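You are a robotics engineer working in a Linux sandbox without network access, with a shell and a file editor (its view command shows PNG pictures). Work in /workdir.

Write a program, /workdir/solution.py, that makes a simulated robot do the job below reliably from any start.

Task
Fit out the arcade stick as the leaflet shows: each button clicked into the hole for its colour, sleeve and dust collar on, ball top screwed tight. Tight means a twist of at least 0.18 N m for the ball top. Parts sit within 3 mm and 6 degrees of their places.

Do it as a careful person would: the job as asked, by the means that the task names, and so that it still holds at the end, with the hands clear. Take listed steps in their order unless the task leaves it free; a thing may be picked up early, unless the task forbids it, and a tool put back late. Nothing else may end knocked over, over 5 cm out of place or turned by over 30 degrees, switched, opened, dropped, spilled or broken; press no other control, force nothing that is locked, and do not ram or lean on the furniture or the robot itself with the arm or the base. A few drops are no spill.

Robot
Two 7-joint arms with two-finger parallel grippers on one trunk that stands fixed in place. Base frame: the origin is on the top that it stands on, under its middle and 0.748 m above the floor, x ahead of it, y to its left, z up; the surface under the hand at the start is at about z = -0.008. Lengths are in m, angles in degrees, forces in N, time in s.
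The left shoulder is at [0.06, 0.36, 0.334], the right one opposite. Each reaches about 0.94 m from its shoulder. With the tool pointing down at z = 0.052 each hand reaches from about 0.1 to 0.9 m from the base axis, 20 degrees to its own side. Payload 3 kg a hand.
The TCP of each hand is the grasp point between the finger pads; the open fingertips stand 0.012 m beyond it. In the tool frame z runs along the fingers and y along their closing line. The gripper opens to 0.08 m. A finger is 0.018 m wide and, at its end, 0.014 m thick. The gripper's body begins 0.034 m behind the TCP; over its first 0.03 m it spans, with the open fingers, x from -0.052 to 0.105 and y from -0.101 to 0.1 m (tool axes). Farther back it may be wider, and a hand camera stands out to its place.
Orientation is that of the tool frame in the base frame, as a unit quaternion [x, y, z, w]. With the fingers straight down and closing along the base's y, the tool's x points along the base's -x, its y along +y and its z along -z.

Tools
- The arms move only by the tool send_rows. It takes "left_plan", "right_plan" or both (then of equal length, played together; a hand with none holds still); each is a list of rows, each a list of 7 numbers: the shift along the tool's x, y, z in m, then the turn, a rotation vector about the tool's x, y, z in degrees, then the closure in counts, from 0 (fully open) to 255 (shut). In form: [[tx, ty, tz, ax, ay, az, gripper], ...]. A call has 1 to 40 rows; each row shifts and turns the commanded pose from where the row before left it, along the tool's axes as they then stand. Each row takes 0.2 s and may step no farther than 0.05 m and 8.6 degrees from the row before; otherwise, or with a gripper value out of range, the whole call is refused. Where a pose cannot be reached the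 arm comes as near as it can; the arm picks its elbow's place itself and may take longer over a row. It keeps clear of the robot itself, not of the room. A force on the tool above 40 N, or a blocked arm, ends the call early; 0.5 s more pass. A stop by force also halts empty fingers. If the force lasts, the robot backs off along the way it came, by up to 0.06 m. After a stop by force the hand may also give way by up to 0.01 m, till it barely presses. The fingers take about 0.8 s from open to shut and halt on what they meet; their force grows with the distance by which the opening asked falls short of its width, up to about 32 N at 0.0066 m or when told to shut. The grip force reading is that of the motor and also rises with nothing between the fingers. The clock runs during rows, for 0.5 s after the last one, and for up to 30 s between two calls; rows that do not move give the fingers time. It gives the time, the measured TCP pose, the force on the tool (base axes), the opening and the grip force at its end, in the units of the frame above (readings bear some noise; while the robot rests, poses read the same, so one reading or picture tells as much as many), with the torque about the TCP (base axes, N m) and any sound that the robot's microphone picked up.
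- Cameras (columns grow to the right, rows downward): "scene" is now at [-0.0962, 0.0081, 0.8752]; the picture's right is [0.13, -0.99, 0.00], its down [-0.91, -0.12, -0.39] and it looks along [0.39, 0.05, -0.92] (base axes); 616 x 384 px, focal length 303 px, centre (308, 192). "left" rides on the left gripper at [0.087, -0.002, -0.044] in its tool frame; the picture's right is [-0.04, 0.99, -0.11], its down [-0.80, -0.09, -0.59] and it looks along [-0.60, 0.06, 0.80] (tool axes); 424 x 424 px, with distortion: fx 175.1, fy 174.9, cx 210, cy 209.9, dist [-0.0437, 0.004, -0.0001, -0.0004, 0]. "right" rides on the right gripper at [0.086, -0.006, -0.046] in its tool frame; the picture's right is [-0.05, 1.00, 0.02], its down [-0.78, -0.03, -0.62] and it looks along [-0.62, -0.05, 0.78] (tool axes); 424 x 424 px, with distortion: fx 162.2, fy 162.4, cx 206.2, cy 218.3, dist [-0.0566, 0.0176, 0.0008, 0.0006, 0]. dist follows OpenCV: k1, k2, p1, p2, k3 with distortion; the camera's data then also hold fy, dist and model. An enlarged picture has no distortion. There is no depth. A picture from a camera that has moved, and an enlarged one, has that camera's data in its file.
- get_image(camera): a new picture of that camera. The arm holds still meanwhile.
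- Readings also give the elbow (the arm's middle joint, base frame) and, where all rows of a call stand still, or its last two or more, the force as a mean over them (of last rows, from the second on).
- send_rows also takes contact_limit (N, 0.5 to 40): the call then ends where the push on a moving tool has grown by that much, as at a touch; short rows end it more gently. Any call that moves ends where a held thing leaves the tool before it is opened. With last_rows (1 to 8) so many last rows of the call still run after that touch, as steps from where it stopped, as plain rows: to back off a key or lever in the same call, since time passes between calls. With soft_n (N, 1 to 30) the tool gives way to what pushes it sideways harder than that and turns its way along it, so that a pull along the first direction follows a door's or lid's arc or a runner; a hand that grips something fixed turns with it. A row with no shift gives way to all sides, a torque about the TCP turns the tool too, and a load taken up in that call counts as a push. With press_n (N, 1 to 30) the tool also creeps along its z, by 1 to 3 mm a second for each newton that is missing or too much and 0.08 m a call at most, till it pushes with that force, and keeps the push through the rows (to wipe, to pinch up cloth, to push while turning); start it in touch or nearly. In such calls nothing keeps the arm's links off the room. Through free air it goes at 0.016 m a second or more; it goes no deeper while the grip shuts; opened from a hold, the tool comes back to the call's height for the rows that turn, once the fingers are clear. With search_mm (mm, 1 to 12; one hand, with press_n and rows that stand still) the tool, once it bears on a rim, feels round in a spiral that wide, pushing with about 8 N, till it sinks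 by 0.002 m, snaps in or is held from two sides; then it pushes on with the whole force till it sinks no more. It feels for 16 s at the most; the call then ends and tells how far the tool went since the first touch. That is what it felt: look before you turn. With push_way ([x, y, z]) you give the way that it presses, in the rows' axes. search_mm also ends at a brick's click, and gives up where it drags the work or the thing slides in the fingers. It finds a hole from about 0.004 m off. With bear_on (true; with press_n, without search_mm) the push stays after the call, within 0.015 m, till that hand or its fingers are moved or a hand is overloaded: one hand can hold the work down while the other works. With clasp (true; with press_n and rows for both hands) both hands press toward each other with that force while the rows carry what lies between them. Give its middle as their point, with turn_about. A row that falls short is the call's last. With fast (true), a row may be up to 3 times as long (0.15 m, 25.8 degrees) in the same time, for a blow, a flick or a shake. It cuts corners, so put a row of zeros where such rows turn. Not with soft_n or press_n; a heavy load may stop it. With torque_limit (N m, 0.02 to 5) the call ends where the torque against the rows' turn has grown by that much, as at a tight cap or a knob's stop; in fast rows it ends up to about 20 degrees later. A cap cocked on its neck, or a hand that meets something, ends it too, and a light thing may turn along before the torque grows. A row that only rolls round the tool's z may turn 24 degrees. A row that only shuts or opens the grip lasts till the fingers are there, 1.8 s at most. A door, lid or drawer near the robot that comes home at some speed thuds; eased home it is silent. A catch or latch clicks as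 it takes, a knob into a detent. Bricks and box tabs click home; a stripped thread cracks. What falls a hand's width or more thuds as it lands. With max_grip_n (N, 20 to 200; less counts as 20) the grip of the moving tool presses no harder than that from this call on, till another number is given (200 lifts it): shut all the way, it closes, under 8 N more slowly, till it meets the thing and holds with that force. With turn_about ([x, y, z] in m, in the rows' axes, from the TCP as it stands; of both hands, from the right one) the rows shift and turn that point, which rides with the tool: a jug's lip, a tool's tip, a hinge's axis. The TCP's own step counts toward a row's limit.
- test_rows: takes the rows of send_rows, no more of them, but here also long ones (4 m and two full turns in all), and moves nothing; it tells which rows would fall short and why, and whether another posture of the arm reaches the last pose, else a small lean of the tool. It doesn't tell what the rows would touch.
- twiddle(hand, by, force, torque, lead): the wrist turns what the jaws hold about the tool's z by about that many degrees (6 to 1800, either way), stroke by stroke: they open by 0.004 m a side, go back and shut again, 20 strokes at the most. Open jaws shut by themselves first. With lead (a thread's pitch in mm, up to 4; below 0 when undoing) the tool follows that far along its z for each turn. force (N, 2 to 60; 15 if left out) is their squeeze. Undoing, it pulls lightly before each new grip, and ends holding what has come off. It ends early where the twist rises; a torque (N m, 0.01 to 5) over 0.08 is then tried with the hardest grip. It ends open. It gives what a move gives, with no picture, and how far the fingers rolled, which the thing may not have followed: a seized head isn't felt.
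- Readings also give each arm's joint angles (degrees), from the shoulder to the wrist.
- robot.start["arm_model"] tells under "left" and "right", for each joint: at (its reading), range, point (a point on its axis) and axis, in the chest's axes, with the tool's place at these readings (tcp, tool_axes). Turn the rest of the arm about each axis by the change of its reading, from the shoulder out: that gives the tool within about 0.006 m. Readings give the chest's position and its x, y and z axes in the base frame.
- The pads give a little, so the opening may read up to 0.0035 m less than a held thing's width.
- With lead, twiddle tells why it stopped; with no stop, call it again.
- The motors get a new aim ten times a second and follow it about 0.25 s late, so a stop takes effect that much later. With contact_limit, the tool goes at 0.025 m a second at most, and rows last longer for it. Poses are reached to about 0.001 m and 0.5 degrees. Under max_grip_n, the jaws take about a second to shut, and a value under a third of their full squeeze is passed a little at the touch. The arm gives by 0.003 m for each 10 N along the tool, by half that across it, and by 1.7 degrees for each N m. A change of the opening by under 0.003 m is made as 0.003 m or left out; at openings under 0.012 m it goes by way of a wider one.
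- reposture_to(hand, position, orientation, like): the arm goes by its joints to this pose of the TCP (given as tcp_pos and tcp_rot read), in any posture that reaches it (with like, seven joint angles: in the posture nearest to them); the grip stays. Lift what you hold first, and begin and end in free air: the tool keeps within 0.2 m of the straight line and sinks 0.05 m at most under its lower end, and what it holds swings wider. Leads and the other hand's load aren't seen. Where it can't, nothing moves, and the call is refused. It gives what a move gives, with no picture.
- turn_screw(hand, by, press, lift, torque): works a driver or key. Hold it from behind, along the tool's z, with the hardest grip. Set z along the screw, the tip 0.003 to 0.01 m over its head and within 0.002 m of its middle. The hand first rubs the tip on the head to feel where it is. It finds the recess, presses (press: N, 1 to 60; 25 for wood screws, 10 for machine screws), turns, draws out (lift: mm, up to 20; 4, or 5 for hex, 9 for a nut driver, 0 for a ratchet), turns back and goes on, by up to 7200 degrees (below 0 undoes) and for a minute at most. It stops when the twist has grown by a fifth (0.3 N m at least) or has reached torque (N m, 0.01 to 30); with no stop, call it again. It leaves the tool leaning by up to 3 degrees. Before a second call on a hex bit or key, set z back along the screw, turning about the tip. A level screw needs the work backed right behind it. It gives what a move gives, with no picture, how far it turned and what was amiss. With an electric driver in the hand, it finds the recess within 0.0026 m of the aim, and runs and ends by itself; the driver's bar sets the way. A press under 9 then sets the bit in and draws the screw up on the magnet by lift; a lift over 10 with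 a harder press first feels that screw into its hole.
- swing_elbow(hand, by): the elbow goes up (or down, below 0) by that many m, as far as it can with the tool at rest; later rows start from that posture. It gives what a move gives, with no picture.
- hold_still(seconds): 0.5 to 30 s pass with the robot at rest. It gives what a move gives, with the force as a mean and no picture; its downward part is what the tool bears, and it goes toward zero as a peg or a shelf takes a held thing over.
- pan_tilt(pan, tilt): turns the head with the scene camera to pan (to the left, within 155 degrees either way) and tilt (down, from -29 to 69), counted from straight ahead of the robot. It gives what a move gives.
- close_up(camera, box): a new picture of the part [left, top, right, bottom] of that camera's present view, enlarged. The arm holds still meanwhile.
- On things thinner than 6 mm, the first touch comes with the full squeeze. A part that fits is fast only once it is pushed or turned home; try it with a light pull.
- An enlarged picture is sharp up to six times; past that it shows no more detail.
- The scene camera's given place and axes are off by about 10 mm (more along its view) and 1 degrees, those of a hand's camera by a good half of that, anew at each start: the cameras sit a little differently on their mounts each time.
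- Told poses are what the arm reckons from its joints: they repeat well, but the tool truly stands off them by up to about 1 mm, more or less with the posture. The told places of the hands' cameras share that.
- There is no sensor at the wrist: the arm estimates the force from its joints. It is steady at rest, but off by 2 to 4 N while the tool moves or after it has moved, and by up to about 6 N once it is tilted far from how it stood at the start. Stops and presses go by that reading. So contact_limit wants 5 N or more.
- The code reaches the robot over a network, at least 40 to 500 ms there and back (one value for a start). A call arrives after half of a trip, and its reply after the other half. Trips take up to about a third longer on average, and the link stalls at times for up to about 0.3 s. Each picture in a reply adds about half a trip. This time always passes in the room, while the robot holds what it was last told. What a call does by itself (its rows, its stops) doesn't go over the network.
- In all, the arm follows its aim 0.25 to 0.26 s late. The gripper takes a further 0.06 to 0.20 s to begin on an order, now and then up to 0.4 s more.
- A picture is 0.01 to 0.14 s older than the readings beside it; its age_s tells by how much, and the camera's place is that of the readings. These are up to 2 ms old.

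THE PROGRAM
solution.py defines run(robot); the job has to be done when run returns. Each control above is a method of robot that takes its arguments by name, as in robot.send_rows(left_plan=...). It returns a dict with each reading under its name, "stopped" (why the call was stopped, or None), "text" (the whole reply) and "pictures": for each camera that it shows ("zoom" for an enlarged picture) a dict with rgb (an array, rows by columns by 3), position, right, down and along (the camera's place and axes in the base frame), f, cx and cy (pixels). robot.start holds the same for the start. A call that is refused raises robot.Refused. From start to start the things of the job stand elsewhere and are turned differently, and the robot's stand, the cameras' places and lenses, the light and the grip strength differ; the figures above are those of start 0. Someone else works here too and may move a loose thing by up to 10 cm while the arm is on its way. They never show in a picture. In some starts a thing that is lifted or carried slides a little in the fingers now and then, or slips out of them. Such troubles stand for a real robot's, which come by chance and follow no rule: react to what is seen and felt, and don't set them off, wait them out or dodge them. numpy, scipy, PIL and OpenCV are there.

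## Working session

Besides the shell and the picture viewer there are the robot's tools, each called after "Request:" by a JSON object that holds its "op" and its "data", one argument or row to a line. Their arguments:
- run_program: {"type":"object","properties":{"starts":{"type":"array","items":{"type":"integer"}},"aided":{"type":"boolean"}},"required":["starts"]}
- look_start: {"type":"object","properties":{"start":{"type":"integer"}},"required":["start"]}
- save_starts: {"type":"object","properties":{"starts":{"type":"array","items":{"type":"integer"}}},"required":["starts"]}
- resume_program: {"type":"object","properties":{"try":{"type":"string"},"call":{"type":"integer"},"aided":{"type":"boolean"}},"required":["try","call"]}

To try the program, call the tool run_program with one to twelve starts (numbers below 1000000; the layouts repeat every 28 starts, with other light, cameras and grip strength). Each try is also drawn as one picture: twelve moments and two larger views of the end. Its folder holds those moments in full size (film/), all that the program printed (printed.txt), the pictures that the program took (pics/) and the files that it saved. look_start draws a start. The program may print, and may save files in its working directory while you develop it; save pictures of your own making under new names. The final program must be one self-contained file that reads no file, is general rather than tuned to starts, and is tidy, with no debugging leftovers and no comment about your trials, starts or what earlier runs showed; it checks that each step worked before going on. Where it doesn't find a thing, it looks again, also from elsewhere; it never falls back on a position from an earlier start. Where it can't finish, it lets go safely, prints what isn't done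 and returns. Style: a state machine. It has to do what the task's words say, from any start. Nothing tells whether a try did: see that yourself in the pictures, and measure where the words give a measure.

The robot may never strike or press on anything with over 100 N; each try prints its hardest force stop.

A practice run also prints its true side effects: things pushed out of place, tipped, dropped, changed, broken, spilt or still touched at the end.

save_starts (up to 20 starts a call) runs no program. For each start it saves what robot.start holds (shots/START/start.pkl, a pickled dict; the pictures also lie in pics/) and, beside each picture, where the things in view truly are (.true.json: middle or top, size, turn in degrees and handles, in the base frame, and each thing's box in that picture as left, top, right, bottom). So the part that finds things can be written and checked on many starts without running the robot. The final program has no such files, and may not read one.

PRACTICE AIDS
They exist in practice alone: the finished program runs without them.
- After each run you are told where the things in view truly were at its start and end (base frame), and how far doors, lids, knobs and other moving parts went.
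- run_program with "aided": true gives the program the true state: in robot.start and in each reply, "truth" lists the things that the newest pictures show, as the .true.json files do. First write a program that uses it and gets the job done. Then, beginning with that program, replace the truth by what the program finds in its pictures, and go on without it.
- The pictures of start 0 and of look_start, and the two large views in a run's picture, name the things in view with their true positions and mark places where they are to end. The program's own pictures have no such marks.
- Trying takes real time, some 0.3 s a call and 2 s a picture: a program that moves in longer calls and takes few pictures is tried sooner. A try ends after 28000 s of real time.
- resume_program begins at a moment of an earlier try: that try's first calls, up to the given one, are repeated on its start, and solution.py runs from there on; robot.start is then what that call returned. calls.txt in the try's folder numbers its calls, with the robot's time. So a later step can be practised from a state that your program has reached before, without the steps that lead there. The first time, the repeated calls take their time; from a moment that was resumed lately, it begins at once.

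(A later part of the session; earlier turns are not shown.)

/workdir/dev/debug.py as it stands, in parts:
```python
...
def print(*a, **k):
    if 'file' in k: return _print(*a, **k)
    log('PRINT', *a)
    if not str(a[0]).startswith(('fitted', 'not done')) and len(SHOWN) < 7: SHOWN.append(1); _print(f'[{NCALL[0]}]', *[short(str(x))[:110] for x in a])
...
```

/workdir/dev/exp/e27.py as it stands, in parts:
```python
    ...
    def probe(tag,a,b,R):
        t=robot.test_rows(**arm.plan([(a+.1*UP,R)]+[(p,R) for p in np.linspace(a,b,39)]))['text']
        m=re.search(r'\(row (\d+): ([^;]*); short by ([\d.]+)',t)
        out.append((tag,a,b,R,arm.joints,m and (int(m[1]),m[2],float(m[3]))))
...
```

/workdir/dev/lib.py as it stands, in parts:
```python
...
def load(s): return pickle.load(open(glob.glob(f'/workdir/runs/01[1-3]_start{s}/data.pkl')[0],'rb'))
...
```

```bash
cd /workdir/dev; cat src/30_view.py src/40_shapes.py src/50_fit.py
```

```text
# ---------------------------------------------------------------- pictures


class View:
    """An undistorted picture with its camera; fix is a correction of the camera's mount."""

    def __init__(self, picture, fix=(0.0,) * 6):
        self.picture = picture
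        self.f = picture["f"]
        self.centre = np.array([picture["cx"], picture["cy"]]) - 0.5
        self.size = np.array(picture["rgb"].shape[1::-1])
        told = np.stack([picture["right"], picture["down"], picture["along"]], 1)
        self.origin = picture["position"] + told @ fix[:3]
        self.axes = told @ Rotation.from_rotvec(fix[3:]).as_matrix()

    def smooth(self):
        return cv2.GaussianBlur(self.picture["rgb"].astype(np.float32), (0, 0), 0.7)

    def project(self, points):
        local = (points - self.origin) @ self.axes
        return self.centre + self.f * local[..., :2] / np.maximum(local[..., 2:], 1e-3)

    def ray(self, pixels):
        flat = (np.asarray(pixels, float) - self.centre) / self.f
        return unit(np.concatenate([flat, np.ones_like(flat[..., :1])], -1) @ self.axes.T)

    def on_level(self, pixels, z):
        ray = self.ray(pixels)
        return self.origin + ray * (z - self.origin[2]) / np.minimum(ray[..., 2:], -1e-3)

    def pixel_size(self, points):
        return np.maximum((points - self.origin) @ self.axes[:, 2], 1e-3) / self.f

    def holds(self, pixels, border=1):
        return np.all((pixels >= border) & (pixels < self.size - 1 - border), axis=-1)


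def stitch(tiles):
    """One picture from enlargements that were taken from one place."""
    f = tiles[0]["f"]
    corners = [(-np.array([t["cx"], t["cy"]]) * f / t["f"], f / t["f"]) for t in tiles]
    low = np.min([corner for corner, _ in corners], 0)
    high = np.max([c + s * np.array(t["rgb"].shape[1::-1]) for (c, s), t in zip(corners, tiles)], 0)
    width, height = (high - low).astype(int)
    rgb = np.full((height, width, 3), 128, np.uint8)
    for (corner, scale), tile in zip(corners, tiles):
        shift = corner - low + (scale - 1) / 2
        place = np.array([[scale, 0, shift[0]], [0, scale, shift[1]]])
        inside = cv2.warpAffine(np.ones(tile["rgb"].shape[:2], np.uint8), place, (width, height)) > 0
        rgb[inside] = cv2.warpAffine(tile["rgb"], place, (width, height), borderMode=cv2.BORDER_REPLICATE)[inside]
    return dict(tiles[0], rgb=rgb, cx=-low[0], cy=-low[1])


def sample(image, pixels):
    """Bilinear values of an image at an array (rows, columns, 2) of pixels."""
    at = pixels.astype(np.float32)
    return cv2.remap(image, at[..., 0], at[..., 1], cv2.INTER_LINEAR, borderMode=cv2.BORDER_REPLICATE)
# ---------------------------------------------------------------- the kit
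# Sizes are nominal; the kit's scale is measured on the case.

HUES = {"red": 357.0, "yellow": 42.0, "green": 130.0, "blue": 219.0, "purple": 271.0}
COLOURS = ("red", "yellow", "green", "blue")

CASE_HALF = np.array([0.145, 0.088])
CASE_HEIGHT = 0.05
CASE_CORNER = 0.014
HOLE_RADIUS = 0.015
FAR_ROW = np.array([(-0.0018, 0.0188, 0), (0.037, 0.0316, 0), (0.077, 0.0316, 0), (0.1148, 0.0206, 0)])
HOLES = np.concatenate([FAR_ROW, FAR_ROW + (-0.005, -0.042, 0)])
STRIPE = np.array([(x, y, 0) for x in (-0.1175, 0.028) for y in (-0.0663, -0.0609)])
SHAFT = np.array([-0.088, 0.0, 0.0])
SHAFT_RADIUS = 0.0045
SHAFT_SHOULDER = 0.026
SHAFT_HEIGHT = 0.034
THREAD_LENGTH = SHAFT_HEIGHT - SHAFT_SHOULDER
THREAD_LEAD = 0.001
BUTTON_BODY = 0.018
UNCLICKED = 0.0013


def circle(radius, count=48):
    angle = (np.arange(count) + 0.5) * 2 * np.pi / count
    return radius * np.stack([np.cos(angle), np.sin(angle), 0 * angle], 1)


class Shape:
    """A body of revolution, made of convex pieces that are given as rings (radius, height).

    rims are the sharp rings on its end faces, rests the tilts other than upright that it can lie at;
    width is the jaws' gap when it is held, and grips are the TCP's heights, the firmest first.
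    """

    def __init__(self, pieces, rims, rests, width, grips):
        self.rims, self.rests, self.width, self.grips = rims, rests, width, grips
        self.rings = np.concatenate(pieces)
        self.radius, self.height = self.rings.max(0)
        self.pieces = [np.concatenate([circle(r) + h * UP for r, h in piece]) for piece in pieces]


BUTTON = Shape([[(0.0131, 0), (0.0147, 0.0024), (0.0147, BUTTON_BODY)],
                [(0.0166, BUTTON_BODY), (0.0166, 0.0202), (0.0153, 0.0212)],
                [(0.012, 0.0212), (0.012, 0.0258), (0.006, 0.0273)]],
               rims=[(0.012, 0.0258)], rests=[83, 180], width=0.0332, grips=(0.0253, 0.0283, 0.0338))
SLEEVE = Shape([[(0.0068, 0), (0.0068, 0.0256)]],
               rims=[(0.0049, 0), (0.0049, 0.0256)], rests=[90], width=0.0136, grips=(0.0235, 0.027, 0.031))
COLLAR = Shape([[(0.019, 0), (0.019, 0.002)], [(0.0108, 0.002), (0.0108, 0.011)]],
               rims=[(0.0072, 0), (0.0072, 0.011), (0.0108, 0.011)], rests=[180], width=0.0216, grips=(0.016, 0.019))
BALL = Shape([[(0.0175 * np.sin(a), 0.0153 - 0.0175 * np.cos(a)) for a in np.linspace(0.507, 3.1, 24)]],
             rims=[(0.0033, 0)], rests=[], width=0.035, grips=(0.019, 0.023))
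KINDS = {**{f"{colour} button": (BUTTON, colour) for colour in COLOURS},
         "sleeve": (SLEEVE, "dark"), "collar": (COLLAR, "dark"), "ball top": (BALL, "purple")}


class Part:
    """A loose part; its frame has z along the axis and the origin in the middle."""

    least_share = 0.55

    def __init__(self, kind, scale, position, axes=np.eye(3)):
        self.kind, self.scale, self.position, self.axes = kind, scale, np.array(position), axes
        self.shape, self.look = KINDS[kind]
        self.radius, self.height = scale * self.shape.radius, scale * self.shape.height
        self.score = 0.0

    @property
    def axis(self):
        return self.axes[:, 2]

    @property
    def tilt(self):
        return np.degrees(np.arccos(np.clip(self.axis[2], -1, 1)))

    @property
    def foot(self):
        return self.position - self.axis * self.height / 2

    def depth(self):
        """How far its lowest point is under its middle."""
        radius, height = self.scale * self.shape.rings.T
        return np.max(radius * norm(self.axis[:2]) - (height - self.height / 2) * self.axis[2])

    def pieces(self):
        return [(self.foot + self.scale * piece @ self.axes.T, self.look) for piece in self.shape.pieces]

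    def marks(self, eye):
        """The rims that face an eye."""
        rims = [(self.foot + self.scale * (circle(r) + h * UP) @ self.axes.T, h) for r, h in self.shape.rims]
        return [(rim, "rim") for rim, h in rims if unit(eye - rim[0]) @ self.axis * (1 if h else -1) > 0.3]

    def moved(self, shift, turn=np.eye(3)):
        """The same part after a turn about the origin and a shift."""
        return Part(self.kind, self.scale, shift + turn @ self.position, turn @ self.axes)


class Case:
    """The case; its frame lies in the plate, x from the shaft to the holes."""

    least_share = 0.2

    def __init__(self, position, axes, scale):
        self.position, self.axes, self.scale = position, axes, scale
        self.fitted = {}
        self.score = 0.0

    def place(self, nominal):
        return self.position + self.scale * np.asarray(nominal) @ self.axes.T

    def rim(self):
        corners = circle(CASE_CORNER, 24)
        return self.place(corners + np.sign(corners) * [*(CASE_HALF - CASE_CORNER), 0])

    def covers(self, point, border=0.0):
        return np.all(np.abs((point - self.position) @ self.axes)[:2] < self.scale * CASE_HALF + border)

    def pieces(self):
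        return [(self.place(piece + HOLES[index] - BUTTON_BODY * UP), colour)
                for index, colour in self.fitted.items() for piece in BUTTON.pieces[1:]]

    def marks(self, eye):
        holes = [circle(HOLE_RADIUS) + hole for index, hole in enumerate(HOLES) if index not in self.fitted]
        return [(self.rim(), "light"), (self.place(STRIPE), "dark")] + [(self.place(hole), "hole") for hole in holes]
# ---------------------------------------------------------------- fitting outlines

QUARTER_TURN = np.array([[0.0, -1.0], [1.0, 0.0]])


def likeness(rgb, look):
    """How much colours resemble a look; it drops by 1 or more across a clear border."""
    rgb = np.asarray(rgb, np.float32)
    if look not in HUES:
        return np.log(rgb.max(-1) + 4) * (2.5 if look == "light" else -2.5)
    angles = np.radians(HUES[look] - np.array([0, 120, 240], np.float32))
    along, across = rgb @ np.cos(angles), rgb @ np.sin(angles)
    return 4 * np.maximum(along - 0.8 * np.abs(across), 0) / (rgb.max(-1) + 8)


def hull(pixels):
    """Indices of the convex hull and the outward normals of its sides."""
    index = cv2.convexHull(pixels.astype(np.float32), returnPoints=False)[:, 0]
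    return index, unit(np.roll(pixels[index], -1, 0) - pixels[index]) @ QUARTER_TURN


def inside(pixels, cloud, border):
    if np.any(pixels.min(0) > cloud.max(0) + border) or np.any(pixels.max(0) < cloud.min(0) - border):
        return np.zeros(len(pixels), bool)
    index, normals = hull(cloud)
    return np.all(pixels @ normals.T - dot(cloud[index], normals) < border, axis=1)


def outline(view, body, hiders):
    """Visible points of a body's outline as (points, normals, look), and their share of the whole."""
    pieces, marks = body.pieces(), body.marks(view.origin)
    clouds = [view.project(points) for points, _ in pieces + marks]
    hiders = [view.project(points) for points in hiders]
    runs, whole = [], 0
    for number, ((points, look), cloud) in enumerate(zip(pieces + marks, clouds)):
        index, normals = hull(cloud)
        corners = points[index]
        sides = np.roll(corners, -1, 0) - corners
        ends = np.cumsum(norm(sides))
        at = np.linspace(0, ends[-1], int(150 * np.sqrt(ends[-1])), endpoint=False)
        side = np.searchsorted(ends, at, "right")
        spots = corners[side] + sides[side] - unit(sides[side]) * (ends[side] - at)[:, None]
        pixels, keep = view.project(spots), np.ones(len(spots), bool)
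        for other in clouds[:len(pieces)]:
            if number < len(pieces) and other is not cloud:
                keep &= ~inside(pixels, other, 0.5)
        whole += keep.sum()
        keep &= view.holds(pixels, 4)
        for other in hiders:
            keep &= ~inside(pixels, other, 3)
        if keep.any():
            runs.append((spots[keep], normals[side][keep], look))
    return runs, sum(len(run[0]) for run in runs) / whole


def edge_peaks(view, points, normals, look, steps):
    """Along each normal, the strength of every edge that suits the look, and its offset in pixels."""
    steps = np.arange(steps[0] - 3, steps[-1] + 3.1, 0.5)
    lines = view.project(points)[:, None] + normals[:, None] * steps[:, None]
    along = normals[:, None] @ QUARTER_TURN * 0.0009 / np.median(view.pixel_size(points))
    profile = np.mean([sample(view.smooth, lines + s * along) for s in np.linspace(-1, 1, 7)], 0)
    slope = norm(profile[:, 6:-4] - profile[:, 4:-6])
    before, here, after = slope[:, :-2], slope[:, 1:-1], slope[:, 2:]
    strength = here * ((here > before) & (here >= after) & (here > 1.2 + 0.025 * profile[:, 6:-6].max(-1)))
    if look != "rim":
        like = likeness(profile, look)
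        strength *= np.clip(like[:, 1:-11] - like[:, 11:-1] + 0.3, 0, 1)
    strength /= strength.max(1, keepdims=True) + 1e-6
    if look == "hole":
        strength = (strength > 0.45) * (np.cumsum(strength[:, ::-1] > 0.45, 1)[:, ::-1] == 1) * 1.0
    bend = np.minimum(before - 2 * here + after, -1e-6)
    return strength, steps[6:-6] + np.clip(0.25 * (before - after) / bend, -0.25, 0.25)


def best_shift(strength, normals, span, blur):
    """The shift in the picture that lays the most of an outline on edges."""
    support = cv2.dilate(np.sqrt(strength), np.ones((1, 2 * int(blur) + 1), np.uint8))
    support = cv2.GaussianBlur(support, (0, 1), blur)
    grid = np.linspace(-span, span, 2 * int(span / blur) + 1)
    shifts = np.stack(np.meshgrid(grid, grid), -1).reshape(-1, 2)
    shifts = shifts[norm(shifts) <= span]
    votes = np.take_along_axis(support, np.rint(2 * (normals @ shifts.T + span)).astype(int), 1).mean(0)
    return shifts[np.argmax(votes - 0.03 * norm(shifts) / span)]


def fit(view, body, slack, reaches, hiders=(), frame=np.eye(3)):
    """A copy of the body moved onto its outline in the view, scored by the share of it that is matched.

    slack tells how far it may be off: three shifts (m) and three turns (degrees) in the frame's axes.
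    """
    start, body = body, copy.copy(body)
    slack = np.array([*slack[:3], *np.radians(slack[3:])])
    moved = np.zeros(6)
    for reach in reaches:
        runs, share = outline(view, body, hiders)
        if share < 0.15:
            body.score = 0.0
            break
        points, normals = (np.concatenate([run[i] for run in runs]) for i in (0, 1))
        size = view.pixel_size(points)
        noise, span = 0.00015 + 0.5 * size, np.ceil(reach / np.median(size)) + 1
        strength, offsets = map(np.concatenate, zip(*[edge_peaks(view, *run, (-span, span)) for run in runs]))
        expected = normals @ best_shift(strength, normals, span, max(1.0, np.median(noise / size)))
        nearness = np.exp(-2 * ((offsets - expected[:, None]) / min(span, 0.003 / np.median(size))) ** 2)
        pick = np.arange(len(points)), np.argmax(strength * nearness, 1)
        edge, found = view.project(points) + normals * offsets[pick][:, None], strength[pick] > 0
        planes = unit(np.cross(view.ray(edge), view.ray(edge + normals @ QUARTER_TURN)))
        gap = dot(planes, points - view.origin)
        J = np.hstack([planes @ frame, np.cross(points - body.position, planes) @ frame]) * slack
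        miss = (offsets[pick] - expected) * size
        for width in np.geomspace(min(reach, 0.002), 0.0003, 5):
            weight = found / (1 + (miss / np.maximum(width, noise)) ** 2) ** 2 / (1.5 * noise) ** 2
            step = -np.linalg.solve(J.T * weight @ J + np.eye(6), J.T * weight @ gap + moved)
            miss = gap + J @ step
        moved += step
        body.position = start.position + frame @ (moved * slack)[:3]
        body.axes = Rotation.from_rotvec(frame @ (moved * slack)[3:]).as_matrix() @ start.axes
        body.score = np.mean(found & (np.abs(miss) < 2 * noise)) * min(1.0, share / body.least_share)
    return body
```

```bash
cd /workdir/dev; cat src/55_find.py src/58_calibrate.py; cat debug.py build.sh resume.sh stl.py
```

```text
# ---------------------------------------------------------------- finding things

WORK_AREA = np.array([(-0.12, -0.48), (0.85, 0.85)])
FARTHEST = 0.71
SURE = 0.7
CASE_SLACK = (0.003, 0.003, 0.0001, 0, 0, 0.5)

CARD_LEAN = 30.0
CARD_HEIGHT = 0.718
CARD_BALL = (0.2941, 0.1537)
CARD_BUTTONS = [(0.3576, 0.1682), (0.3866, 0.1783), (0.4162, 0.1782), (0.4443, 0.17),
                (0.3539, 0.1365), (0.3829, 0.1467), (0.4125, 0.1466), (0.4409, 0.1382)]


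def around(point, radius):
    return np.array([point[:2] - radius, point[:2] + radius])


class Map:
    """A view laid onto a level, one millimetre to the pixel."""

    def __init__(self, view, level, area=WORK_AREA):
        self.view, self.level, self.corner = view, level, area[0]
        x, y = np.meshgrid(*[np.arange(low, high, 0.001) for low, high in area.T])
        pixels = view.project(np.stack([x, y, np.full_like(x, level)], -1))
        self.seen = view.holds(pixels)
        self.rgb = sample(view.smooth, pixels)

    def pixels(self, points):
        return (points[..., :2] - self.corner) * 1000

    def points(self, pixels):
        return np.concatenate([self.corner + pixels / 1000, np.full_like(pixels[..., :1], self.level, float)], -1)

    def blobs(self, look, smallest, largest):
        """Middles of the patches of one look whose area is that of a disc between two diameters (mm)."""
        if look == "dark":
            grey = self.rgb.max(-1) + 4
            around = cv2.morphologyEx(grey, cv2.MORPH_CLOSE, np.ones((largest, largest), np.uint8))
            masks = [grey < share * around for share in (0.3, 0.5, 0.75)]
        else:
            like = likeness(self.rgb, look)
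            masks = [like > least for least in (1.5, 2.0, 1.1)]
        middles = []
        for mask in masks:
            mask = cv2.morphologyEx((mask & self.seen).astype(np.uint8), cv2.MORPH_OPEN, np.ones((3, 3), np.uint8))
            _, _, stats, centres = cv2.connectedComponentsWithStats(mask)
            for (_, _, width, height, area), centre in zip(stats[1:], centres[1:]):
                compact = max(width, height) < 3 * np.sqrt(area)
                fresh = all(norm(centre - other) > 5 for other in middles)
                if smallest < np.sqrt(area * 4 / np.pi) < largest and compact and fresh:
                    middles.append(centre)
        return self.points(np.reshape(middles, (-1, 2)))


def find_case(top, fitted, hiders=()):
    """The case, from the pattern of its holes and of the buttons in them; None if it isn't seen."""
    spots = np.concatenate([top.blobs(look, 22, 42) for look in {"dark", *fitted.values()}]) @ [1, 1j, 0]
    holes, cases = HOLES @ [1, 1j, 0], []
    for (a, b), index in itertools.product(itertools.permutations(spots, 2), range(4)):
        turn = (b - a) / (holes[index + 4] - holes[index])
        if not 0.8 < abs(turn) < 1.25:
            continue
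        line = turn, a - turn * holes[index]
        for tolerance in (0.009, 0.006):
            misses = np.abs(np.polyval(line, holes)[:, None] - spots)
            hit = misses.min(1) < tolerance
            if hit.sum() >= 4:
                line = np.polyfit(holes[hit], spots[misses.argmin(1)[hit]], 1)
        case = Case(np.array([line[1].real, line[1].imag, top.level]), spin(UP, np.angle(line[0])), abs(line[0]))
        case.fitted = fitted
        if hit.sum() >= 4 and all(norm(case.position - other.position) > 0.004 for _, other in cases):
            cases.append((hit.sum() - 100 * misses.min(1)[hit].mean(), case))
    cases = [fit(top.view, case, (0.01, 0.01, 0.01, 1, 1, 3), (0.004, 0.003, 0.002, 0.001), hiders)
             for _, case in sorted(cases, key=lambda pair: -pair[0])[:3]]
    return max((case for case in cases if case.score > 0.4), key=lambda case: case.score, default=None)


def find_leaflet(top):
    """The colours of the holes in the leaflet's view from above, and the card's foot, axes and width."""
    discs = [(middle, colour) for colour in COLOURS for middle in top.blobs(colour, 6, 15)]
    pattern = np.array([CARD_BALL, *CARD_BUTTONS])

    def card(x):
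        axes = spin(UP, x[2]) @ spin([0, 1, 0], np.radians(CARD_LEAN))
        return np.array([x[0], x[1], top.level]), axes, x[3]

    def printed(x):
        foot, axes, width = card(x)
        return top.view.on_level(top.view.project(foot + width * pattern @ [-axes[:, 1], axes[:, 2]]), top.level)

    for ball in top.blobs("purple", 6, 15):
        near = [disc for disc in discs if norm(disc[0] - ball - (0, -0.045, 0)) < 0.042]
        if len(near) < 8:
            continue
        middles = np.array([middle for middle, _ in near])
        x = least_squares(lambda x: np.ravel([printed(x)[0] - ball, printed(x)[1:].mean(0) - middles.mean(0)]),
                          [ball[0] - 0.07, ball[1] + 0.1, 0, 0.4]).x
        match = norm(printed(x)[1:, None] - middles).argmin(1)
        best = least_squares(lambda x: np.ravel(printed(x) - [ball, *middles[match]]), x)
        if len(set(match)) == 8 and np.abs(best.fun).max() < 0.0025:
            return [near[index][1] for index in match], card(best.x)
    return None


def find_wall(top, card):
    """A point and the heading of the top's left edge, the line beyond the leaflet where it turns darker."""
    foot, axes, width = card
    corner = foot + axes[:, 1] * width / 2
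    shade = np.log(cv2.blur(top.rgb, (9, 3)) + 4)
    step = shade[:-4] - shade[4:]
    sharp = np.clip(step.mean(-1) - cv2.blur(step.mean(-1), (1, 15)), -0.04, 0.04) * top.seen[4:]
    x, offsets = np.linspace(-0.02, 0.7, 120), np.arange(0.44, 0.84, 0.002)
    lines = []
    for slope in np.arange(-0.2, 0.2, 0.008):
        y = offsets[:, None] + slope * (x - 0.35)
        votes = sample(sharp, top.pixels(np.stack([np.broadcast_to(x, y.shape), y], -1))).mean(1)
        votes[offsets + slope * (corner[0] - 0.35) < corner[1]] = -1
        lines.append((votes.max(), offsets[votes.argmax()], slope))
    _, offset, slope = max(lines)
    return np.array([0.35, offset, top.level]), np.arctan(slope)


def find_other_mat(top):
    """Outline (points in the base's x, y) of the green mat that another job lies on, or None."""
    rgb = cv2.blur(top.rgb, (5, 5))
    rgb /= np.percentile(rgb[top.seen][::50], 85, axis=0)
    green = (rgb @ (-1.15, 1, 0) > 0) & (rgb @ (-0.2, 1.2, -1) > 0) & top.seen
    green = cv2.morphologyEx(green.astype(np.uint8), cv2.MORPH_OPEN, np.ones((5, 5), np.uint8))
    patches = cv2.findContours(green, cv2.RETR_EXTERNAL, cv2.CHAIN_APPROX_SIMPLE)[0]
    patches = [patch for patch in patches if cv2.contourArea(patch) > 5000]
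    return top.points(cv2.convexHull(np.concatenate(patches))[:, 0])[:, :2] if patches else None


def resting(kind, scale, view, pixel, level, tilt=0.0, heading=0.0):
    """A part that rests on a level and shows at a pixel."""
    part = Part(kind, scale, np.zeros(3), spin(UP, np.radians(heading)) @ spin([0, 1, 0], np.radians(tilt)))
    part.position = view.on_level(pixel, level + part.depth())
    return part


def recognise(kind, scale, view, pixel, level, hiders):
    """The way of resting on a level that explains the patch at a pixel best."""
    def attempt(tilt, heading):
        part = resting(kind, scale, view, pixel, level, tilt, heading)
        part = fit(view, part, (0.01, 0.01, 0.0005, 0, 0, 30), (0.01, 0.003, 0.001), hiders)
        part.score -= 0.1 * (tilt > 0) + 0.5 * (not true_to_colour(view, part))
        return part

    found = [attempt(0, 0)]
    if found[0].score < 0.8:
        found += [attempt(tilt, heading) for tilt in found[0].shape.rests
                  for heading in range(0, 360, 45 if tilt < 180 else 360)]
    return max(found, key=lambda part: part.score)


def true_to_colour(view, part):
    """Whether a dark part's place shows no strong colour."""
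    rgb = sample(view.smooth, view.project(part.position + circle(0.7 * part.radius))[None])[0]
    return part.look != "dark" or np.median(np.ptp(rgb, axis=1) / (rgb.max(1) + 20)) < 0.3


def find_parts(view, room, area=WORK_AREA, hiders=(), expected=None):
    """Loose parts on the top and on the case, the surest first."""
    case, plate = room.case, room.case.position[2]
    top, parts = Map(view, room.table + 0.012, area), []
    for kind in [kind for kind, count in room.wanted.items() if count]:
        shape, look = KINDS[kind]
        middles = list(top.blobs(look, int(1100 * shape.radius), int(2400 * shape.radius) + 22))
        for middle in middles + ([expected.position] if expected and expected.kind == kind else []):
            pixel = view.project(middle)
            on_plate = view.on_level(pixel, plate + (0.004 if shape is BUTTON else 0))
            gaps = norm(case.place([*HOLES, SHAFT]) - on_plate)
            ways = []
            if not case.covers(on_plate, -0.012) and room.in_sight(view.origin, middle + 0.01 * UP):
                ways.append((room.table, [*hiders, case.rim()]))
            if case.covers(view.on_level(pixel, plate + shape.height / 2)) and gaps.min() > 0.008:
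                ways.append((plate, hiders))
            if shape is BUTTON and gaps[:-1].min() < 0.015 and gaps.argmin() not in case.fitted:
                ways.append((plate - case.scale * BUTTON_BODY + UNCLICKED, [*hiders]))
            parts += [recognise(kind, case.scale, view, pixel, *way) for way in ways]
    for part in parts:
        part.score -= 0.3 * room.foreign(part.position)
    return surest([part for part in parts if part.score > 0.58], room.wanted)


def surest(parts, wanted, trust=lambda part: part.score):
    """The best of the parts that don't overlap, no more of each kind than there are."""
    kept = []
    for part in sorted(parts, key=trust, reverse=True):
        apart = all(norm((part.position - other.position)[:2]) > 0.85 * (part.radius + other.radius) for other in kept)
        if apart and sum(other.kind == part.kind for other in kept) < wanted[part.kind]:
            kept.append(part)
    return kept
def adjust(sightings, case):
    """Fixes for the cameras' mounts and the true case, from the case as it was fitted in several views.

    sightings are (camera's name, view, case in that view).
    """
    cameras = sorted({name for name, _, _ in sightings})
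    marks = np.array([*HOLES, SHAFT])
    pixels = [view.project(seen.place(marks)) for _, view, seen in sightings]

    def unpack(x):
        found = Case(x[:3], spin(UP, x[3]), x[4])
        found.fitted = case.fitted
        return dict(zip(cameras, x[5:].reshape(-1, 6))), found

    def misses(x):
        fixes, found = unpack(x)
        terms = [fix / np.repeat([0.008, 0.015], 3) for fix in fixes.values()]
        for (name, view, _), seen in zip(sightings, pixels):
            view, points = View(view.picture, fixes[name]), found.place(marks)
            terms.append(((view.project(points) - seen) * view.pixel_size(points)[:, None] / 0.0005)[view.holds(seen)])
        return np.concatenate([np.ravel(term) for term in terms])

    guess = [*case.position, np.arctan2(case.axes[1, 0], case.axes[0, 0]), case.scale, *np.zeros(6 * len(cameras))]
    best = least_squares(misses, least_squares(misses, guess).x, loss="soft_l1")
    return *unpack(best.x), 0.0005 * np.sqrt(np.mean(best.fun ** 2))


# ======== DEV ONLY
import pickle, time, sys, os
np.set_printoptions(precision=1, suppress=True, linewidth=200)
LOG = open('log.txt', 'w'); REC = []; SHOWN = []; TRUTH = []; NCALL = [0]; T0 = time.time()
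def log(*a): print(f'[{NCALL[0]}]', *a, file=LOG, flush=True)
_print = print
def print(*a, **k):
    if 'file' in k: return _print(*a, **k)
    log('PRINT', *a)
    if not str(a[0]).startswith(('fitted', 'not done')) and len(SHOWN) < 7: SHOWN.append(1); _print(f'[{NCALL[0]}]', *[short(str(x))[:110] for x in a])
NAMES = {'sleeve': 'shaft sleeve', 'collar': 'dust collar', 'ball top': 'ball top', **{c + ' button': c + ' arcade button' for c in COLOURS}}
def err(p):
    T = [t for t in TRUTH if t['name'] == NAMES[p.kind]]
    if not T: return ''
    t = min(T, key=lambda t: norm(p.position - t['centre']))
    return f"err {(p.position - t['centre']) * 1e3} truetilt {t['tilt']}"
def desc(p): return f'{p.kind} {p.position * 1e3} tilt {p.tilt:.1f} s {p.score:.2f} {err(p)}'
def short(s):
    import re
    return re.sub(r'\(.*?\)|stopped in |the force on the tool |; the commanded.*', '', s or '')
class Proxy:
    def __init__(s, r): s.r = r; s.start = r.start; s.Refused = r.Refused
    def __getattr__(s, n):
        def f(**k):
            NCALL[0] += 1
            assert NCALL[0] < 1500 and time.time() - T0 < 2400, 'DEV LIMIT'
            try: r = getattr(s.r, n)(**k)
            except s.Refused as e:
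                log('   . REFUSED', n, {a: np.round(b, 3).tolist() for a, b in k.items() if a in ('position', 'like')}, k.get('hand'), str(e)[:80]); raise
            if r.get('pictures') and 'truth' in r: TRUTH[:] = r['truth']
            ex = [l[:200] for l in r['text'].split('\n') if l and not l.startswith(('t:', 'left_', 'right_', 'chest', 'head', 'every row', 'left joints allow', 'right joints allow', 'stops so far', 'stopped in'))]
            if n in ('send_rows', 'reposture_to', 'twiddle'):
                h = k.get('hand') or ('left' if 'left_plan' in k else 'right')
                o = {a: b for a, b in k.items() if a in ('contact_limit', 'press_n', 'torque_limit', 'search_mm', 'soft_n')}
                log('   .', n[:4], h[0], len(k.get(h + '_plan', [])), o or '', 't', r['t'], np.array(r[h + '_tcp_pos']) * 1e3, 'F', np.array(r[h + '_contact_force']), 'Mz', r[h + '_moment'][2], 'op', r[h + '_opening'], np.round(r[h + '_joint angles']).astype(int) if n != 'send_rows' else '', short(r['stopped']), ex or '')
            elif n == 'test_rows' and ex: log('   . test', ex)
            return r
        return f
def wrapf(owner, name, after):
    g = owner[name] if isinstance(owner, dict) else getattr(owner, name)
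    @functools.wraps(g)
    def f(*a, **k):
        t = time.process_time(); r = g(*a, **k); after(r, time.process_time() - t, *a, **k); return r
    owner.__setitem__(name, f) if isinstance(owner, dict) else setattr(owner, name, f)
class Pk(pickle.Pickler):
    def persistent_id(s, o):
        if isinstance(o, type) and globals().get(o.__name__) is o and o.__name__ != 'Rotation': return o.__name__
        if isinstance(o, Shape): return next(n for n in ('BUTTON', 'SLEEVE', 'COLLAR', 'BALL') if o is globals()[n])
        if isinstance(o, Proxy): return 'PROXY'
        if isinstance(o, View): return 'NONE'
class Un(pickle.Unpickler):
    def persistent_load(s, n): return globals().get(n)
def st(r, dt, j):
    if r and r.__name__ in ('choose', 'carry', 'screw'): Pk(open(f'state_{NCALL[0]}.pkl', 'wb')).dump((j, r.__name__, NCALL[0]))
    log('STATE ->', r and r.__name__, f'cpu {dt:.1f}')
    if r and r.__name__ in ('approach', 'insert'):
        s = j.stance; log('  stance', j.steps[0], s.arm.name, f'cost {s.cost:.1f} pitch {s.pitch:.0f} yaw {np.degrees(np.arctan2(-s.rotation[0, 1], s.rotation[1, 1])):.0f}', s.low * 1e3)
for n in 'make_way survey calibrate choose approach grasp search carry insert check_seat press catch_thread screw tighten tick_off set_down recover inspect'.split():
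    if hasattr(Job, n): wrapf(Job, n, st)
def ff(r, dt, view, body, slack, reaches, hiders=(), frame=None):
    who = sys._getframe(2).f_code.co_name
    if who in ('attempt', '<listcomp>', 'find_case'): return
    if isinstance(r, Part): log('  fit', who, desc(r), 'moved', (r.position - body.position) @ (np.eye(3) if frame is None else frame) * 1e3)
    else: log('  fit', who, f'case s {r.score:.2f} moved', (r.position - body.position) * 1e3, f'{angle_between(r.axes, body.axes):.2f}')
    REC.append((NCALL[0], who, {k: v for k, v in view.picture.items() if k != 'rgb'}, view.origin, view.axes, {k: copy.copy(v) for k, v in vars(body).items() if k != 'shape'}, r.position, r.axes, hiders, frame, list(TRUTH)))
wrapf(globals(), 'fit', ff)
def fp(r, dt, view, room, area=None, hiders=(), expected=None):
    for p in r:
        log('  found', desc(p))
        if expected and p.kind == expected.kind: REC.append((NCALL[0], 'hover', {k: v for k, v in view.picture.items() if k != 'rgb'}, view.origin, view.axes, {k: v for k, v in vars(p).items() if k != 'shape'}, p.position, p.axes, [*hiders, room.case.rim()], None, list(TRUTH)))
wrapf(globals(), 'find_parts', fp)
def ad(r, dt, S, c):
    T = [t for t in TRUTH if 'case' in t['name']]
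    log('ADJUST', [(n[0], round(float(c.score), 2)) for n, v, c in S], f'rms {r[2] * 1e3:.2f} k {r[1].scale:.4f}', r[1].position * 1e3, T and (T[0]['centre'], T[0]['size'], T[0]['foot_top_z']), 'table %.1f' % (r[1].position[2] * 1e3 - 50 * r[1].scale), {n: (f[:3] * 1e3, np.degrees(f[3:])) for n, f in r[0].items()})
wrapf(globals(), 'adjust', ad)
def run(robot):
    global PROXY
    PROXY = Proxy(robot)
    if 'STATE' in globals():
        import io, base64, zlib
        j, name, NCALL[0] = Un(io.BytesIO(zlib.decompress(base64.b64decode(STATE)))).load()
        j.make_way = getattr(j, name)
        if 'patch' in globals(): patch(j)
    else: j = Job(PROXY)
    try: j.run()
    finally:
        pickle.dump(REC, open('rec.pkl', 'wb')); _print('left', j.steps and j.steps[0], 'real %.0f s cpu %.0f' % (time.time() - T0, time.process_time()))
#!/bin/bash
# build.sh [debug|extra files...] : cat src/*.py (+ extras) into solution.py
cd /workdir/dev
python - "$@" <<'P'
import glob,sys
s='\n\n\n'.join(open(f).read().strip('\n') for f in sorted(glob.glob('src/*.py')))+'\n'
for x in sys.argv[1:]: s+=open('debug.py' if x=='debug' else x).read()
compile(s,'solution.py','exec');open('../solution.py','w').write(s);print(s.count('\n'),'lines')
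P
#!/bin/bash
# resume.sh run call [extra]: builds a debug solution that goes on from a dumped state
cd /workdir/dev; f=$(ls ../runs/$1*/state_$2.pkl | head -1)
python3 -c "
import base64,zlib,sys
print('STATE=',base64.b64encode(zlib.compress(open('$f','rb').read())))" > /tmp/state.py
shift; shift; ./build.sh debug /tmp/state.py "$@"
from lib import *
import lib,io
class Un(pickle.Unpickler):
    def persistent_load(s,n): return vars(lib).get(n)
def state(run,call=None):
    fs=sorted(glob.glob(f'/workdir/runs/{run}/state_*.pkl'),key=lambda f:int(f.split('_')[-1][:-4]))
    f=[x for x in fs if call is None or int(x.split('_')[-1][:-4])<=call]
    j=Un(open(f[0] if call is None else f[-1],'rb')).load()[0]; return j
```

```bash
cd /workdir/dev; cat sim.py lib.py ed.py lg.sh t_probe.py; ls ../runs | tail -20; nproc; free -g | head -2
```

```text
"""offline kinematic stand-in: python sim.py [starts...] ; env SEED=n scatters/tips parts"""
from lib import *
NAMES = {'sleeve': 'shaft sleeve', 'collar': 'dust collar', 'ball top': 'ball top', **{c + ' button': c + ' arcade button' for c in COLOURS}}
HID={0:(.16,.29),4:(.2,.35),7:(.18,.3)}
def world(s):
    if s==25:
        w=dict(world(8)); k=.286/.29; w['case']=(np.array([.287,.102,-.007+.05*k]),spin(UP,np.radians(-91)),k)
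        w['parts']=[(n,np.array(p)/100) for n,p in [('ball top',(16.6,23.5)),('blue button',(13,11)),('blue button',(48,-11)),('collar',(45,19)),('green button',(35,-16)),('green button',(43,-1)),('red button',(34,35)),('red button',(45,12)),('yellow button',(9,2.1)),('yellow button',(28,-18)),('sleeve',(16,3))]]; return w
    f=f'/workdir/dev/cache/w{s}.pkl'
    if not os.path.exists(f):
        d=load(s); v=View(stitch(d['tiles'])); r,_=mkroom(v); P=find_parts(v,r)
        os.makedirs('cache',exist_ok=True)
        M=[(p,min([np.array(t['centre']) for t in d['truth'] if t['name']==NAMES[p.kind]],key=lambda c:norm(c-p.position),default=None)) for p in P if p.score>.68]
        M=[(v.project(p.position),c) for p,c in M if c is not None and norm((c-p.position)[:2])<.05]
        fix=least_squares(lambda x:np.r_[np.ravel([View(v.picture,x).project(c)-u for u,c in M]),x/.01],np.zeros(6)).x
        v=View(v.picture,fix); r,_=mkroom(v); T=[t for t in d['truth'] if 'case' in t['name']][0]; k=max(T['size'][:2])/.29
        tab=np.median([t['centre'][2]-.01365*k for t in d['truth'] if 'button' in t['name']]); c=r.case
        r.case=Case(v.on_level(v.project(c.position),tab+.05*k),c.axes,k); top=Map(v,r.table); r.colours,r.card=find_leaflet(top);r.wall=find_wall(top,r.card);r.other_mat=find_other_mat(top); P=find_parts(v,r)
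        _print(s,'k',k,'tab',tab,len(P))
        pickle.dump(dict(case=(r.case.position,r.case.axes,r.case.scale),card=r.card,wall=r.wall,mat=r.other_mat,colours=r.colours,parts=[(p.kind,p.position) for p in P if p.score>.68]),open(f,'wb'))
    return pickle.load(open(f,'rb'))
class Fake:
    class Refused(Exception): pass
    def __init__(s,n):
        s.start=pickle.load(open(f'/workdir/shots/{n}/start.pkl','rb')); s.r=dict(s.start); s.ch={h:Chain(s.start,h) for h in('left','right')}; s.n=0; s.worst=(1,'')
        s.cmd={h:s.ch[h].forward(np.array(s.r[h+'_joint angles']))[:2] for h in s.ch}
    def put(s,h,q,**k):
        p,R,_=s.ch[h].forward(q); Rl,tl=s.ch[h].links(q); s.n+=1
        s.r=dict(s.r,**{h+'_tcp_pos':p,h+'_tcp_rot':Rotation.from_matrix(R).as_quat(),h+'_joint angles':q,h+'_elbow':Rl[3]@s.ch[h].points[3]+tl[3],'stopped':None,'text':''}); s.r.update(k); return s.r
    def watch(s,h,Q):
        j=s.job
        if j.room.card is None: return
        a=j.arms[h=='right']; d,j.room.doubt=j.room.doubt,0; parts=j.room.parts; j.room.parts=[p for p in parts if p is not j.part]
        P=Planner(a,j.room,a.opening); j.room.doubt=d; j.room.parts=parts; P.loaded=P.hand; g=P.gaps(np.array(Q)).min(); m=a.chain.margin(np.array(Q)).min()
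        if m<0: print('   joint limit',j.now,m)
        s.worst=min(s.worst,(round(float(g),4),j.now))
    def send_rows(s,**k):
        h='left' if 'left_plan' in k else 'right'; rows=np.array(k[h+'_plan']); assert 1<=len(rows)<=40,len(rows); assert norm(rows[:,:3]).max()<=.05 and norm(rows[:,3:6]).max()<=8.6
        p,R=s.cmd[h]; Q=[np.array(s.r[h+'_joint angles'])]; j=s.job; z0=s.r[h+'_tcp_pos'][2]
        for r in rows: p=p+R@r[:3]; R=R@Rotation.from_rotvec(r[3:6],degrees=True).as_matrix(); Q.append(s.ch[h].follow(Q[-1],p,R,1)[0])
        s.cmd[h]=p,R; s.watch(h,Q); op=.08*(1-rows[-1,6]/255); ex={}
        if op<.001 and (j.now in('grasp','stroke','tighten') or j.arm.held): op=j.part.shape.width*j.seat.scale
        if j.now=='press' and 'contact_limit' not in k and p[2]<j.stance.low[2]-.002: ex['text']='heard: snap'
        if j.now=='stroke' and 'torque_limit' in k and j.turned>2600: ex['stopped']='torque'
        if j.now=='catch_thread' and op>0 and j.arm.held and abs(p[2]-z0)<.005: ex[h+'_tcp_pos']=np.array([*p[:2],z0])
        return s.put(h,Q[-1],**{h+'_opening':op,h+'_moment':[0,0,.5*(rows[-1,6]>254)]},**ex)
    def test_rows(s,**k): return {'text':''}
    def pan_tilt(s,**k): return s.r
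    def reposture_to(s,hand,like,**k):
        q=np.array(like); s.watch(hand,np.linspace(s.r[hand+'_joint angles'],q,12)); s.cmd[hand]=s.ch[hand].forward(q)[:2]; return s.put(hand,q)
class Sim(Job):
    def survey(j):
        w=j.w; r=j.room; r.case=Case(*w['case']); r.card,r.wall,r.other_mat=w['card'],w['wall'],w['mat']; k=r.case.scale
        r.case.axes=spin(UP,np.arctan2(r.case.axes[1,0],r.case.axes[0,0]))
        r.parts=[Part(kind,k,[*p[:2],r.table+k*KINDS[kind][0].height/2]) for kind,p in w['parts']]
        for kind,n in r.wanted.items():
            for _ in range(n-sum(p.kind==kind for p in r.parts)): r.parts.append(Part(kind,k,free_spots(r,np.array([.15,.3,0]))[0]+UP*k*KINDS[kind][0].height/2))
        if SEED:
            rng=np.random.default_rng([SEED,j.s]); d,r.doubt=r.doubt,0
            for i,p in enumerate(r.parts):
                for _ in range(99):
                    q=p.position+spin(UP,rng.uniform(0,7))[0]*rng.uniform(.03,.1)
                    if distances(q,r.furniture()+r.work(p)[1:]).min()>p.radius+CLEAR: break
                else: continue
                tilt=rng.choice(p.shape.rests) if p.shape.rests and rng.random()<TIP else 0
                n=Part(p.kind,k,q,spin(UP,rng.uniform(0,7))@spin([0,1,0],np.radians(tilt))); n.position[2]=r.table+n.depth(); r.parts[i]=n
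            r.doubt=d
        for p in r.parts: p.score=.9
        return j.calibrate
    def calibrate(j):
        j.views=[]
        for arm in j.arms:
            j.use(arm); j.views.append(sum(bool(j.view_from(j.room.case.place(HOLES.mean(0)),.1,w[0]-45*arm.chain.side,*w[1:])) for w in CALIBRATION_VIEWS)) if not SEED else 0
        j.room.doubt=0; c=j.w['colours']
        j.steps=[Step(f"{c[h]} button",h) for h in(3,2,1,0,7,6,5,4)]+[Step(k,None) for k in("sleeve","collar","ball top")]; return j.choose
    def note_parts(j,view,middle,radius,expected=None): return [p for p in j.room.parts if norm(p.position-middle)<radius]
    def look_at_case(j,*a): pass
    def look_over(j,*a): pass
    def check_grip(j): return True
    def is_seated(j,view,*a): return view is not None
    def search(j): _print('   SEARCH',j.s,j.steps[0],[(p.position.round(3),round(p.tilt)) for p in j.room.parts if p.kind==j.steps[0].kind]); return j.finish if j.count['search']>1 else j.choose
    def inspect(j): return j.finish
    def run(j):
        for n in [n for n in dir(Job) if n in 'make_way survey calibrate choose approach grasp search carry insert check_seat press catch_thread screw stroke tighten tick_off set_down recover finish free_up'.split()]:
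            def mk(n,g):
                def f():
                    j.now=n; j.count[n]=j.count.get(n,0)+1; r=g()
                    if V and n in('choose','carry','set_down') and j.stance: s=j.stance; _print('  ',n,j.steps and j.steps[0].kind,'->',r.__name__,s.arm.name,f'c{s.cost:.1f} p{s.pitch:.0f}',s.low.round(3),f'tilt {j.part.tilt:.0f}')
                    if V=='2' and n in('screw','stroke','tighten','catch_thread'): _print('  ',n,round(j.turned),j.stance.pitch,j.arm.joints.round())
                    return r
                f.__name__=n; return f
            setattr(j,n,mk(n,getattr(j,n)))
        Job.run(j)
Arm.look=lambda *a:True
SEED=int(os.environ.get('SEED',0)); TIP=float(os.environ.get('TIP',0)); V=os.environ.get('V'); CLEAR=float(os.environ.get('CLEAR',.015))
_print=print
def print(*a):
    if not str(a[0]).startswith('fitted') and a not in SAID and len(SAID)<4: SAID.append(a); _print('  ',*a)
import lib; lib.print=print
def one(s):
    global SAID; SAID=[]
    t=time.time(); r=Fake(s); j=Sim(r); r.job=j; j.w=world(s); j.s=s; j.count={}; j.run()
    _print(s,'LEFT %d'%len(j.steps) if j.steps else 'ok',j.views,'calls',r.n,r.worst,{k:j.count.get(k,0) for k in('set_down','screw','stroke','recover')},'%.0fs'%(time.time()-t),flush=True)
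if __name__=='__main__':
    from multiprocessing import Pool
    S=[int(x) for x in sys.argv[1:]] or sorted({*STARTS,*[int(f.split('/w')[-1][:-4]) for f in glob.glob('cache/w*.pkl')]})
    Pool(2).map(one,S,1)
import glob,os
for f in sorted(glob.glob('/workdir/dev/src/*.py')):
    exec(compile(open(f).read(),f,'exec'))
np.set_printoptions(precision=4,suppress=True,linewidth=200)
import pickle,sys,time
def load(s): return pickle.load(open(glob.glob(f'/workdir/runs/01[1-3]_start{s}/data.pkl')[0],'rb'))
def draw(view,body,hiders=(),mag=1,crop=None,im=None):
    if im is None: im=cv2.resize((255*(view.picture['rgb']/255.)**.6).astype(np.uint8),None,fx=mag,fy=mag,interpolation=cv2.INTER_CUBIC)
    for P,N,look in outline(view,body,hiders)[0]:
        for u in view.project(P): cv2.circle(im,tuple(np.round(((u+.5)*mag-.5)*16).astype(int).tolist()),12,(0,255,255),-1,cv2.LINE_AA,4)
    if crop:
        u=(view.project(body.position)+.5)*mag; im=cv2.getRectSubPix(im,(crop,crop),tuple(map(float,u)))
    return im
def mont(ims,n,f='/workdir/dev/t.png'):
    ims=list(ims);ims+=[ims[0]*0]*(-len(ims)%n)
    cv2.imwrite(f,np.vstack([np.hstack(ims[i:i+n]) for i in range(0,len(ims),n)])[:,:,::-1])
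import json
def pic(path):
    j=json.load(open(path+'.json'));j={k:(np.array(v) if isinstance(v,list) else v) for k,v in j.items()};j['rgb']=cv2.imread(path+'.png')[:,:,::-1].copy();return j
def mkroom(v):
    r=Room([np.array([.06,.36,.334]),np.array([.06,-.36,.334])]);r.case=find_case(Map(v,.045),{});top=Map(v,r.table)
    r.colours,r.card=find_leaflet(top);r.wall=find_wall(top,r.card);r.other_mat=find_other_mat(top);r.doubt=0;return r,top
STARTS=[*range(12),12,14,19,21,22,23]
import re
class F:
    def __init__(s,n):
        import glob; s.p=glob.glob(f'/workdir/dev/src/{n}*.py')[0] if n[0].isdigit() else n; s.s=open(s.p).read()
    def __enter__(s): return s
    def __exit__(s,t,*a):
        if t is None: open(s.p,'w').write(s.s)
    def sub(s,a,b):
        assert s.s.count(a)==1,(s.s.count(a),a); s.s=s.s.replace(a,b)
    def method(s,name,new):
        a=s.s.index(f"    def {name}(self"); m=re.search(r"\n(    (def |# ---|@)|\n(def|class) |\Z)",s.s[a+10:]); b=a+10+m.start()
        s.s=s.s[:a]+new.strip('\n')+"\n"+s.s[b:] if new else s.s[:a]+s.s[b+1:]
    def func(s,name,new):
        a=s.s.index(f"def {name}(") if s.s.startswith(f"def {name}(") else s.s.index(f"\ndef {name}(")+1; m=re.search(r"\n\n\n|\n*\Z",s.s[a:]); b=a+m.start()
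        s.s=s.s[:a]+new.strip('\n')+s.s[b:] if new else s.s[:a]+s.s[b+3:]
#!/bin/bash
# lg.sh run from to
f=$(ls -d /workdir/runs/$1*/log.txt | head -1)
awk -v a=$2 -v b=$3 '{n=substr($1,2)+0} n>=a && n<=b' $f | sed -e "s/\[\"\(left\|right\) joints allow[^]]*\]\"//; s/, 'stops so far[^']*'//; s/\['stops so far[^']*'\]//; s/the force on the tool //; s/(the readings are from after the stop)//; s/; the commanded.*one//; s/  */ /g" | cut -c1-${4:-190}
from stl import *
out,rep=pickle.load(open('../runs/026_start4/probe.pkl','rb'))
j=state('025_start4'); arm=j.arms[1]
015_start3
016_start3
017_start3
018_start3
019_start1
019_start3
020_start1
021_start3
022_start0
022_start1
022_start2
022_start4
022_start5
022_start6
023_start6
025_start0
025_start1
025_start2
025_start4
026_start4
2
               total        used        free      shared  buff/cache   available
Mem:               3           0           3           0           0           3
```

```bash
cd /workdir/runs; for d in 019* 02[0-5]*; do [ -f $d/log.txt ] && { echo "== $d $(grep -a -c 'fitted' $d/log.txt)"; head -c 600000 $d/log.txt | grep -a -i "left the tool\|slid in" | cut -c1-230 | head -8; }; done; cd ../dev; python - <<'E'
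import pickle
out,rep=pickle.load(open('../runs/026_start4/probe.pkl','rb'))
print(len(out),len(rep)); 
seen=set()
import re
for o in out:
    t=[x for x in o if isinstance(x,str) and len(x)>20]
    for s in t:
        k=re.sub(r'[-\d.]+','#',s)
        if k not in seen: seen.add(k); print(repr(s[:500]))
    if len(seen)>8: break
E
```

```text
== 019_start1 1
== 019_start3 11
== 020_start1 0
== 022_start0 1
== 022_start1 1
== 022_start2 1
== 022_start4 1
== 022_start5 1
== 022_start6 1
== 023_start6 0
== 025_start0 8
[104]    . send r 7  t 174.1 [ 529.  -145.4  100.2] F [-0.7 -0.1 -0.7] Mz -0.07 op 0.0  row 7 : the held thing left the tool 
[104] PRINT grasp: stopped in row 7 (right hand): the held thing left the tool; the commanded pose is now the measured one
== 025_start1 7
[239] PRINT insert: the yellow button has slid in the fingers
[355]    . send r 19  t 581.3 [292.  300.8 101.6] F [-0.4 -1.  -0.8] Mz -0.09 op 0.0  row 7 : the held thing left the tool 
[355] PRINT carry: stopped in row 7 (right hand): the held thing left the tool; the commanded pose is now the measured one
== 025_start2 11
== 025_start4 4
126 52
```

```bash
cd /workdir/dev; cat exp/e27.py | head -60; python - <<'E'
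import pickle,re
out,rep=pickle.load(open('../runs/026_start4/probe.pkl','rb'))
print(out[0]); print(rep[0])
seen=set()
for o in rep:
    t=[x for x in (o if isinstance(o,(list,tuple)) else [o]) if isinstance(x,str) and len(x)>20]
    for s in t:
        k=re.sub(r'[-\d.]+','#',s)
        if k not in seen: seen.add(k); print(repr(s[:400]))
    if len(seen)>8: break
E
grep -a -h "\. test" ../runs/025_start[024]/log.txt | sed 's/[-0-9.]\+/#/g' | sort | uniq -c | sort -rn | head -5 | cut -c1-420
```

```text
def run(robot):
    import re
    j = Job(robot); j.make_way(); arm=j.arms[1]; out=[]; rep=[]
    def go(p,R):
        Q=arm.chain.postures(np.array(p),R,2); arm.reposture(Q[np.argmin(np.abs(Q[:,2])+np.abs(Q[:,4]))])
    def probe(tag,a,b,R):
        t=robot.test_rows(**arm.plan([(a+.1*UP,R)]+[(p,R) for p in np.linspace(a,b,39)]))['text']
        m=re.search(r'\(row (\d+): ([^;]*); short by ([\d.]+)',t)
        out.append((tag,a,b,R,arm.joints,m and (int(m[1]),m[2],float(m[3]))))
    t0=time.time()
    go((.33,.15,.25),tool_down(45)); rng=np.random.default_rng(1)
    for n in range(110):
        th=rng.uniform(-105,10); d=spin(UP,np.radians(th))[:,0]; yaw=rng.uniform(-90,180); pitch=rng.uniform(0,30)*np.sign(np.cos(np.radians(yaw-th)))
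        c=np.array([.06,.36,rng.uniform(.012,.04)]); probe('ped',c+.24*d,c+.088*d,tool_down(yaw,pitch))
        if time.time()-t0>300: break
    go((.3,-.1,.25),tool_down(45))
    for n in range(16):
        th=rng.uniform(-80,20); d=spin(UP,np.radians(th))[:,0]; c=np.array([0,0,.02]); probe('mast',c+.19*d,c+0*d,tool_down(rng.uniform(-90,180),0))
        if time.time()-t0>400: break
    for q6 in (-5,-15,-22,-28):
        for q7 in range(-195,106,25):
            q=np.array([0,-10,0,100,0,q6,q7*(1 if q6 in(-5,-22) else -1)-(0 if q6 in(-5,-22) else 90)],float)
            try: arm.reposture(q); rep.append((q,arm.joints))
            except Setback as e: rep.append((q,None))
    pickle.dump((out,rep),open('probe.pkl','wb')); _print(len(out),time.time()-t0)
('ped', array([0.22629412, 0.18695011, 0.03856218]), array([0.12097451, 0.29654837, 0.03856218]), array([[ 0.97010753, -0.23132007, -0.07336484],
       [-0.23066141, -0.9728777 ,  0.01744388],
       [-0.07541014,  0.        , -0.9971526 ]]), array([ 60.3,  10.1,   1.9, 118.1,  -0.6,  52. ,  17.7]), (25, "the arm would meet the robot's body", 0.006))
(array([   0.,  -10.,    0.,  100.,    0.,   -5., -195.]), array([   4. ,  -10. ,   -4.8,  100. ,   -8.1,   -5.3, -187.8]))
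      7 [#]    # test ["right hand would fall short: row #, #, #, # (row #: the arm would meet the robot's body; short by # m and # degrees; no clear posture reaches the last pose from here; it does with the tool turne"]
      6 [#]    # test ["left hand would fall short: row #, #, #, # (row #: the arm would meet the robot's body; short by # m and # degrees; no clear posture reaches the last pose from here; it does with the tool turned"]
      3 [#]    # test ["right hand would fall short: row #, #, #, # (row #: the arm would meet the robot's body; short by # m and # degrees; no clear posture reaches the last pose from here; it does with the tool turned"]
      2 [#]    # test ["right hand would fall short: row # (row #: the arm would meet the robot's body; short by # m and # degrees; no clear posture reaches the last pose from here; it does with the tool turned by [#"]
      1 [#]    # test ['left hand would fall short: row # (row #: the arm would meet the other arm; short by # m and # degrees; no clear posture reaches the last pose from here; it does with the tool turned by [#, #']
```

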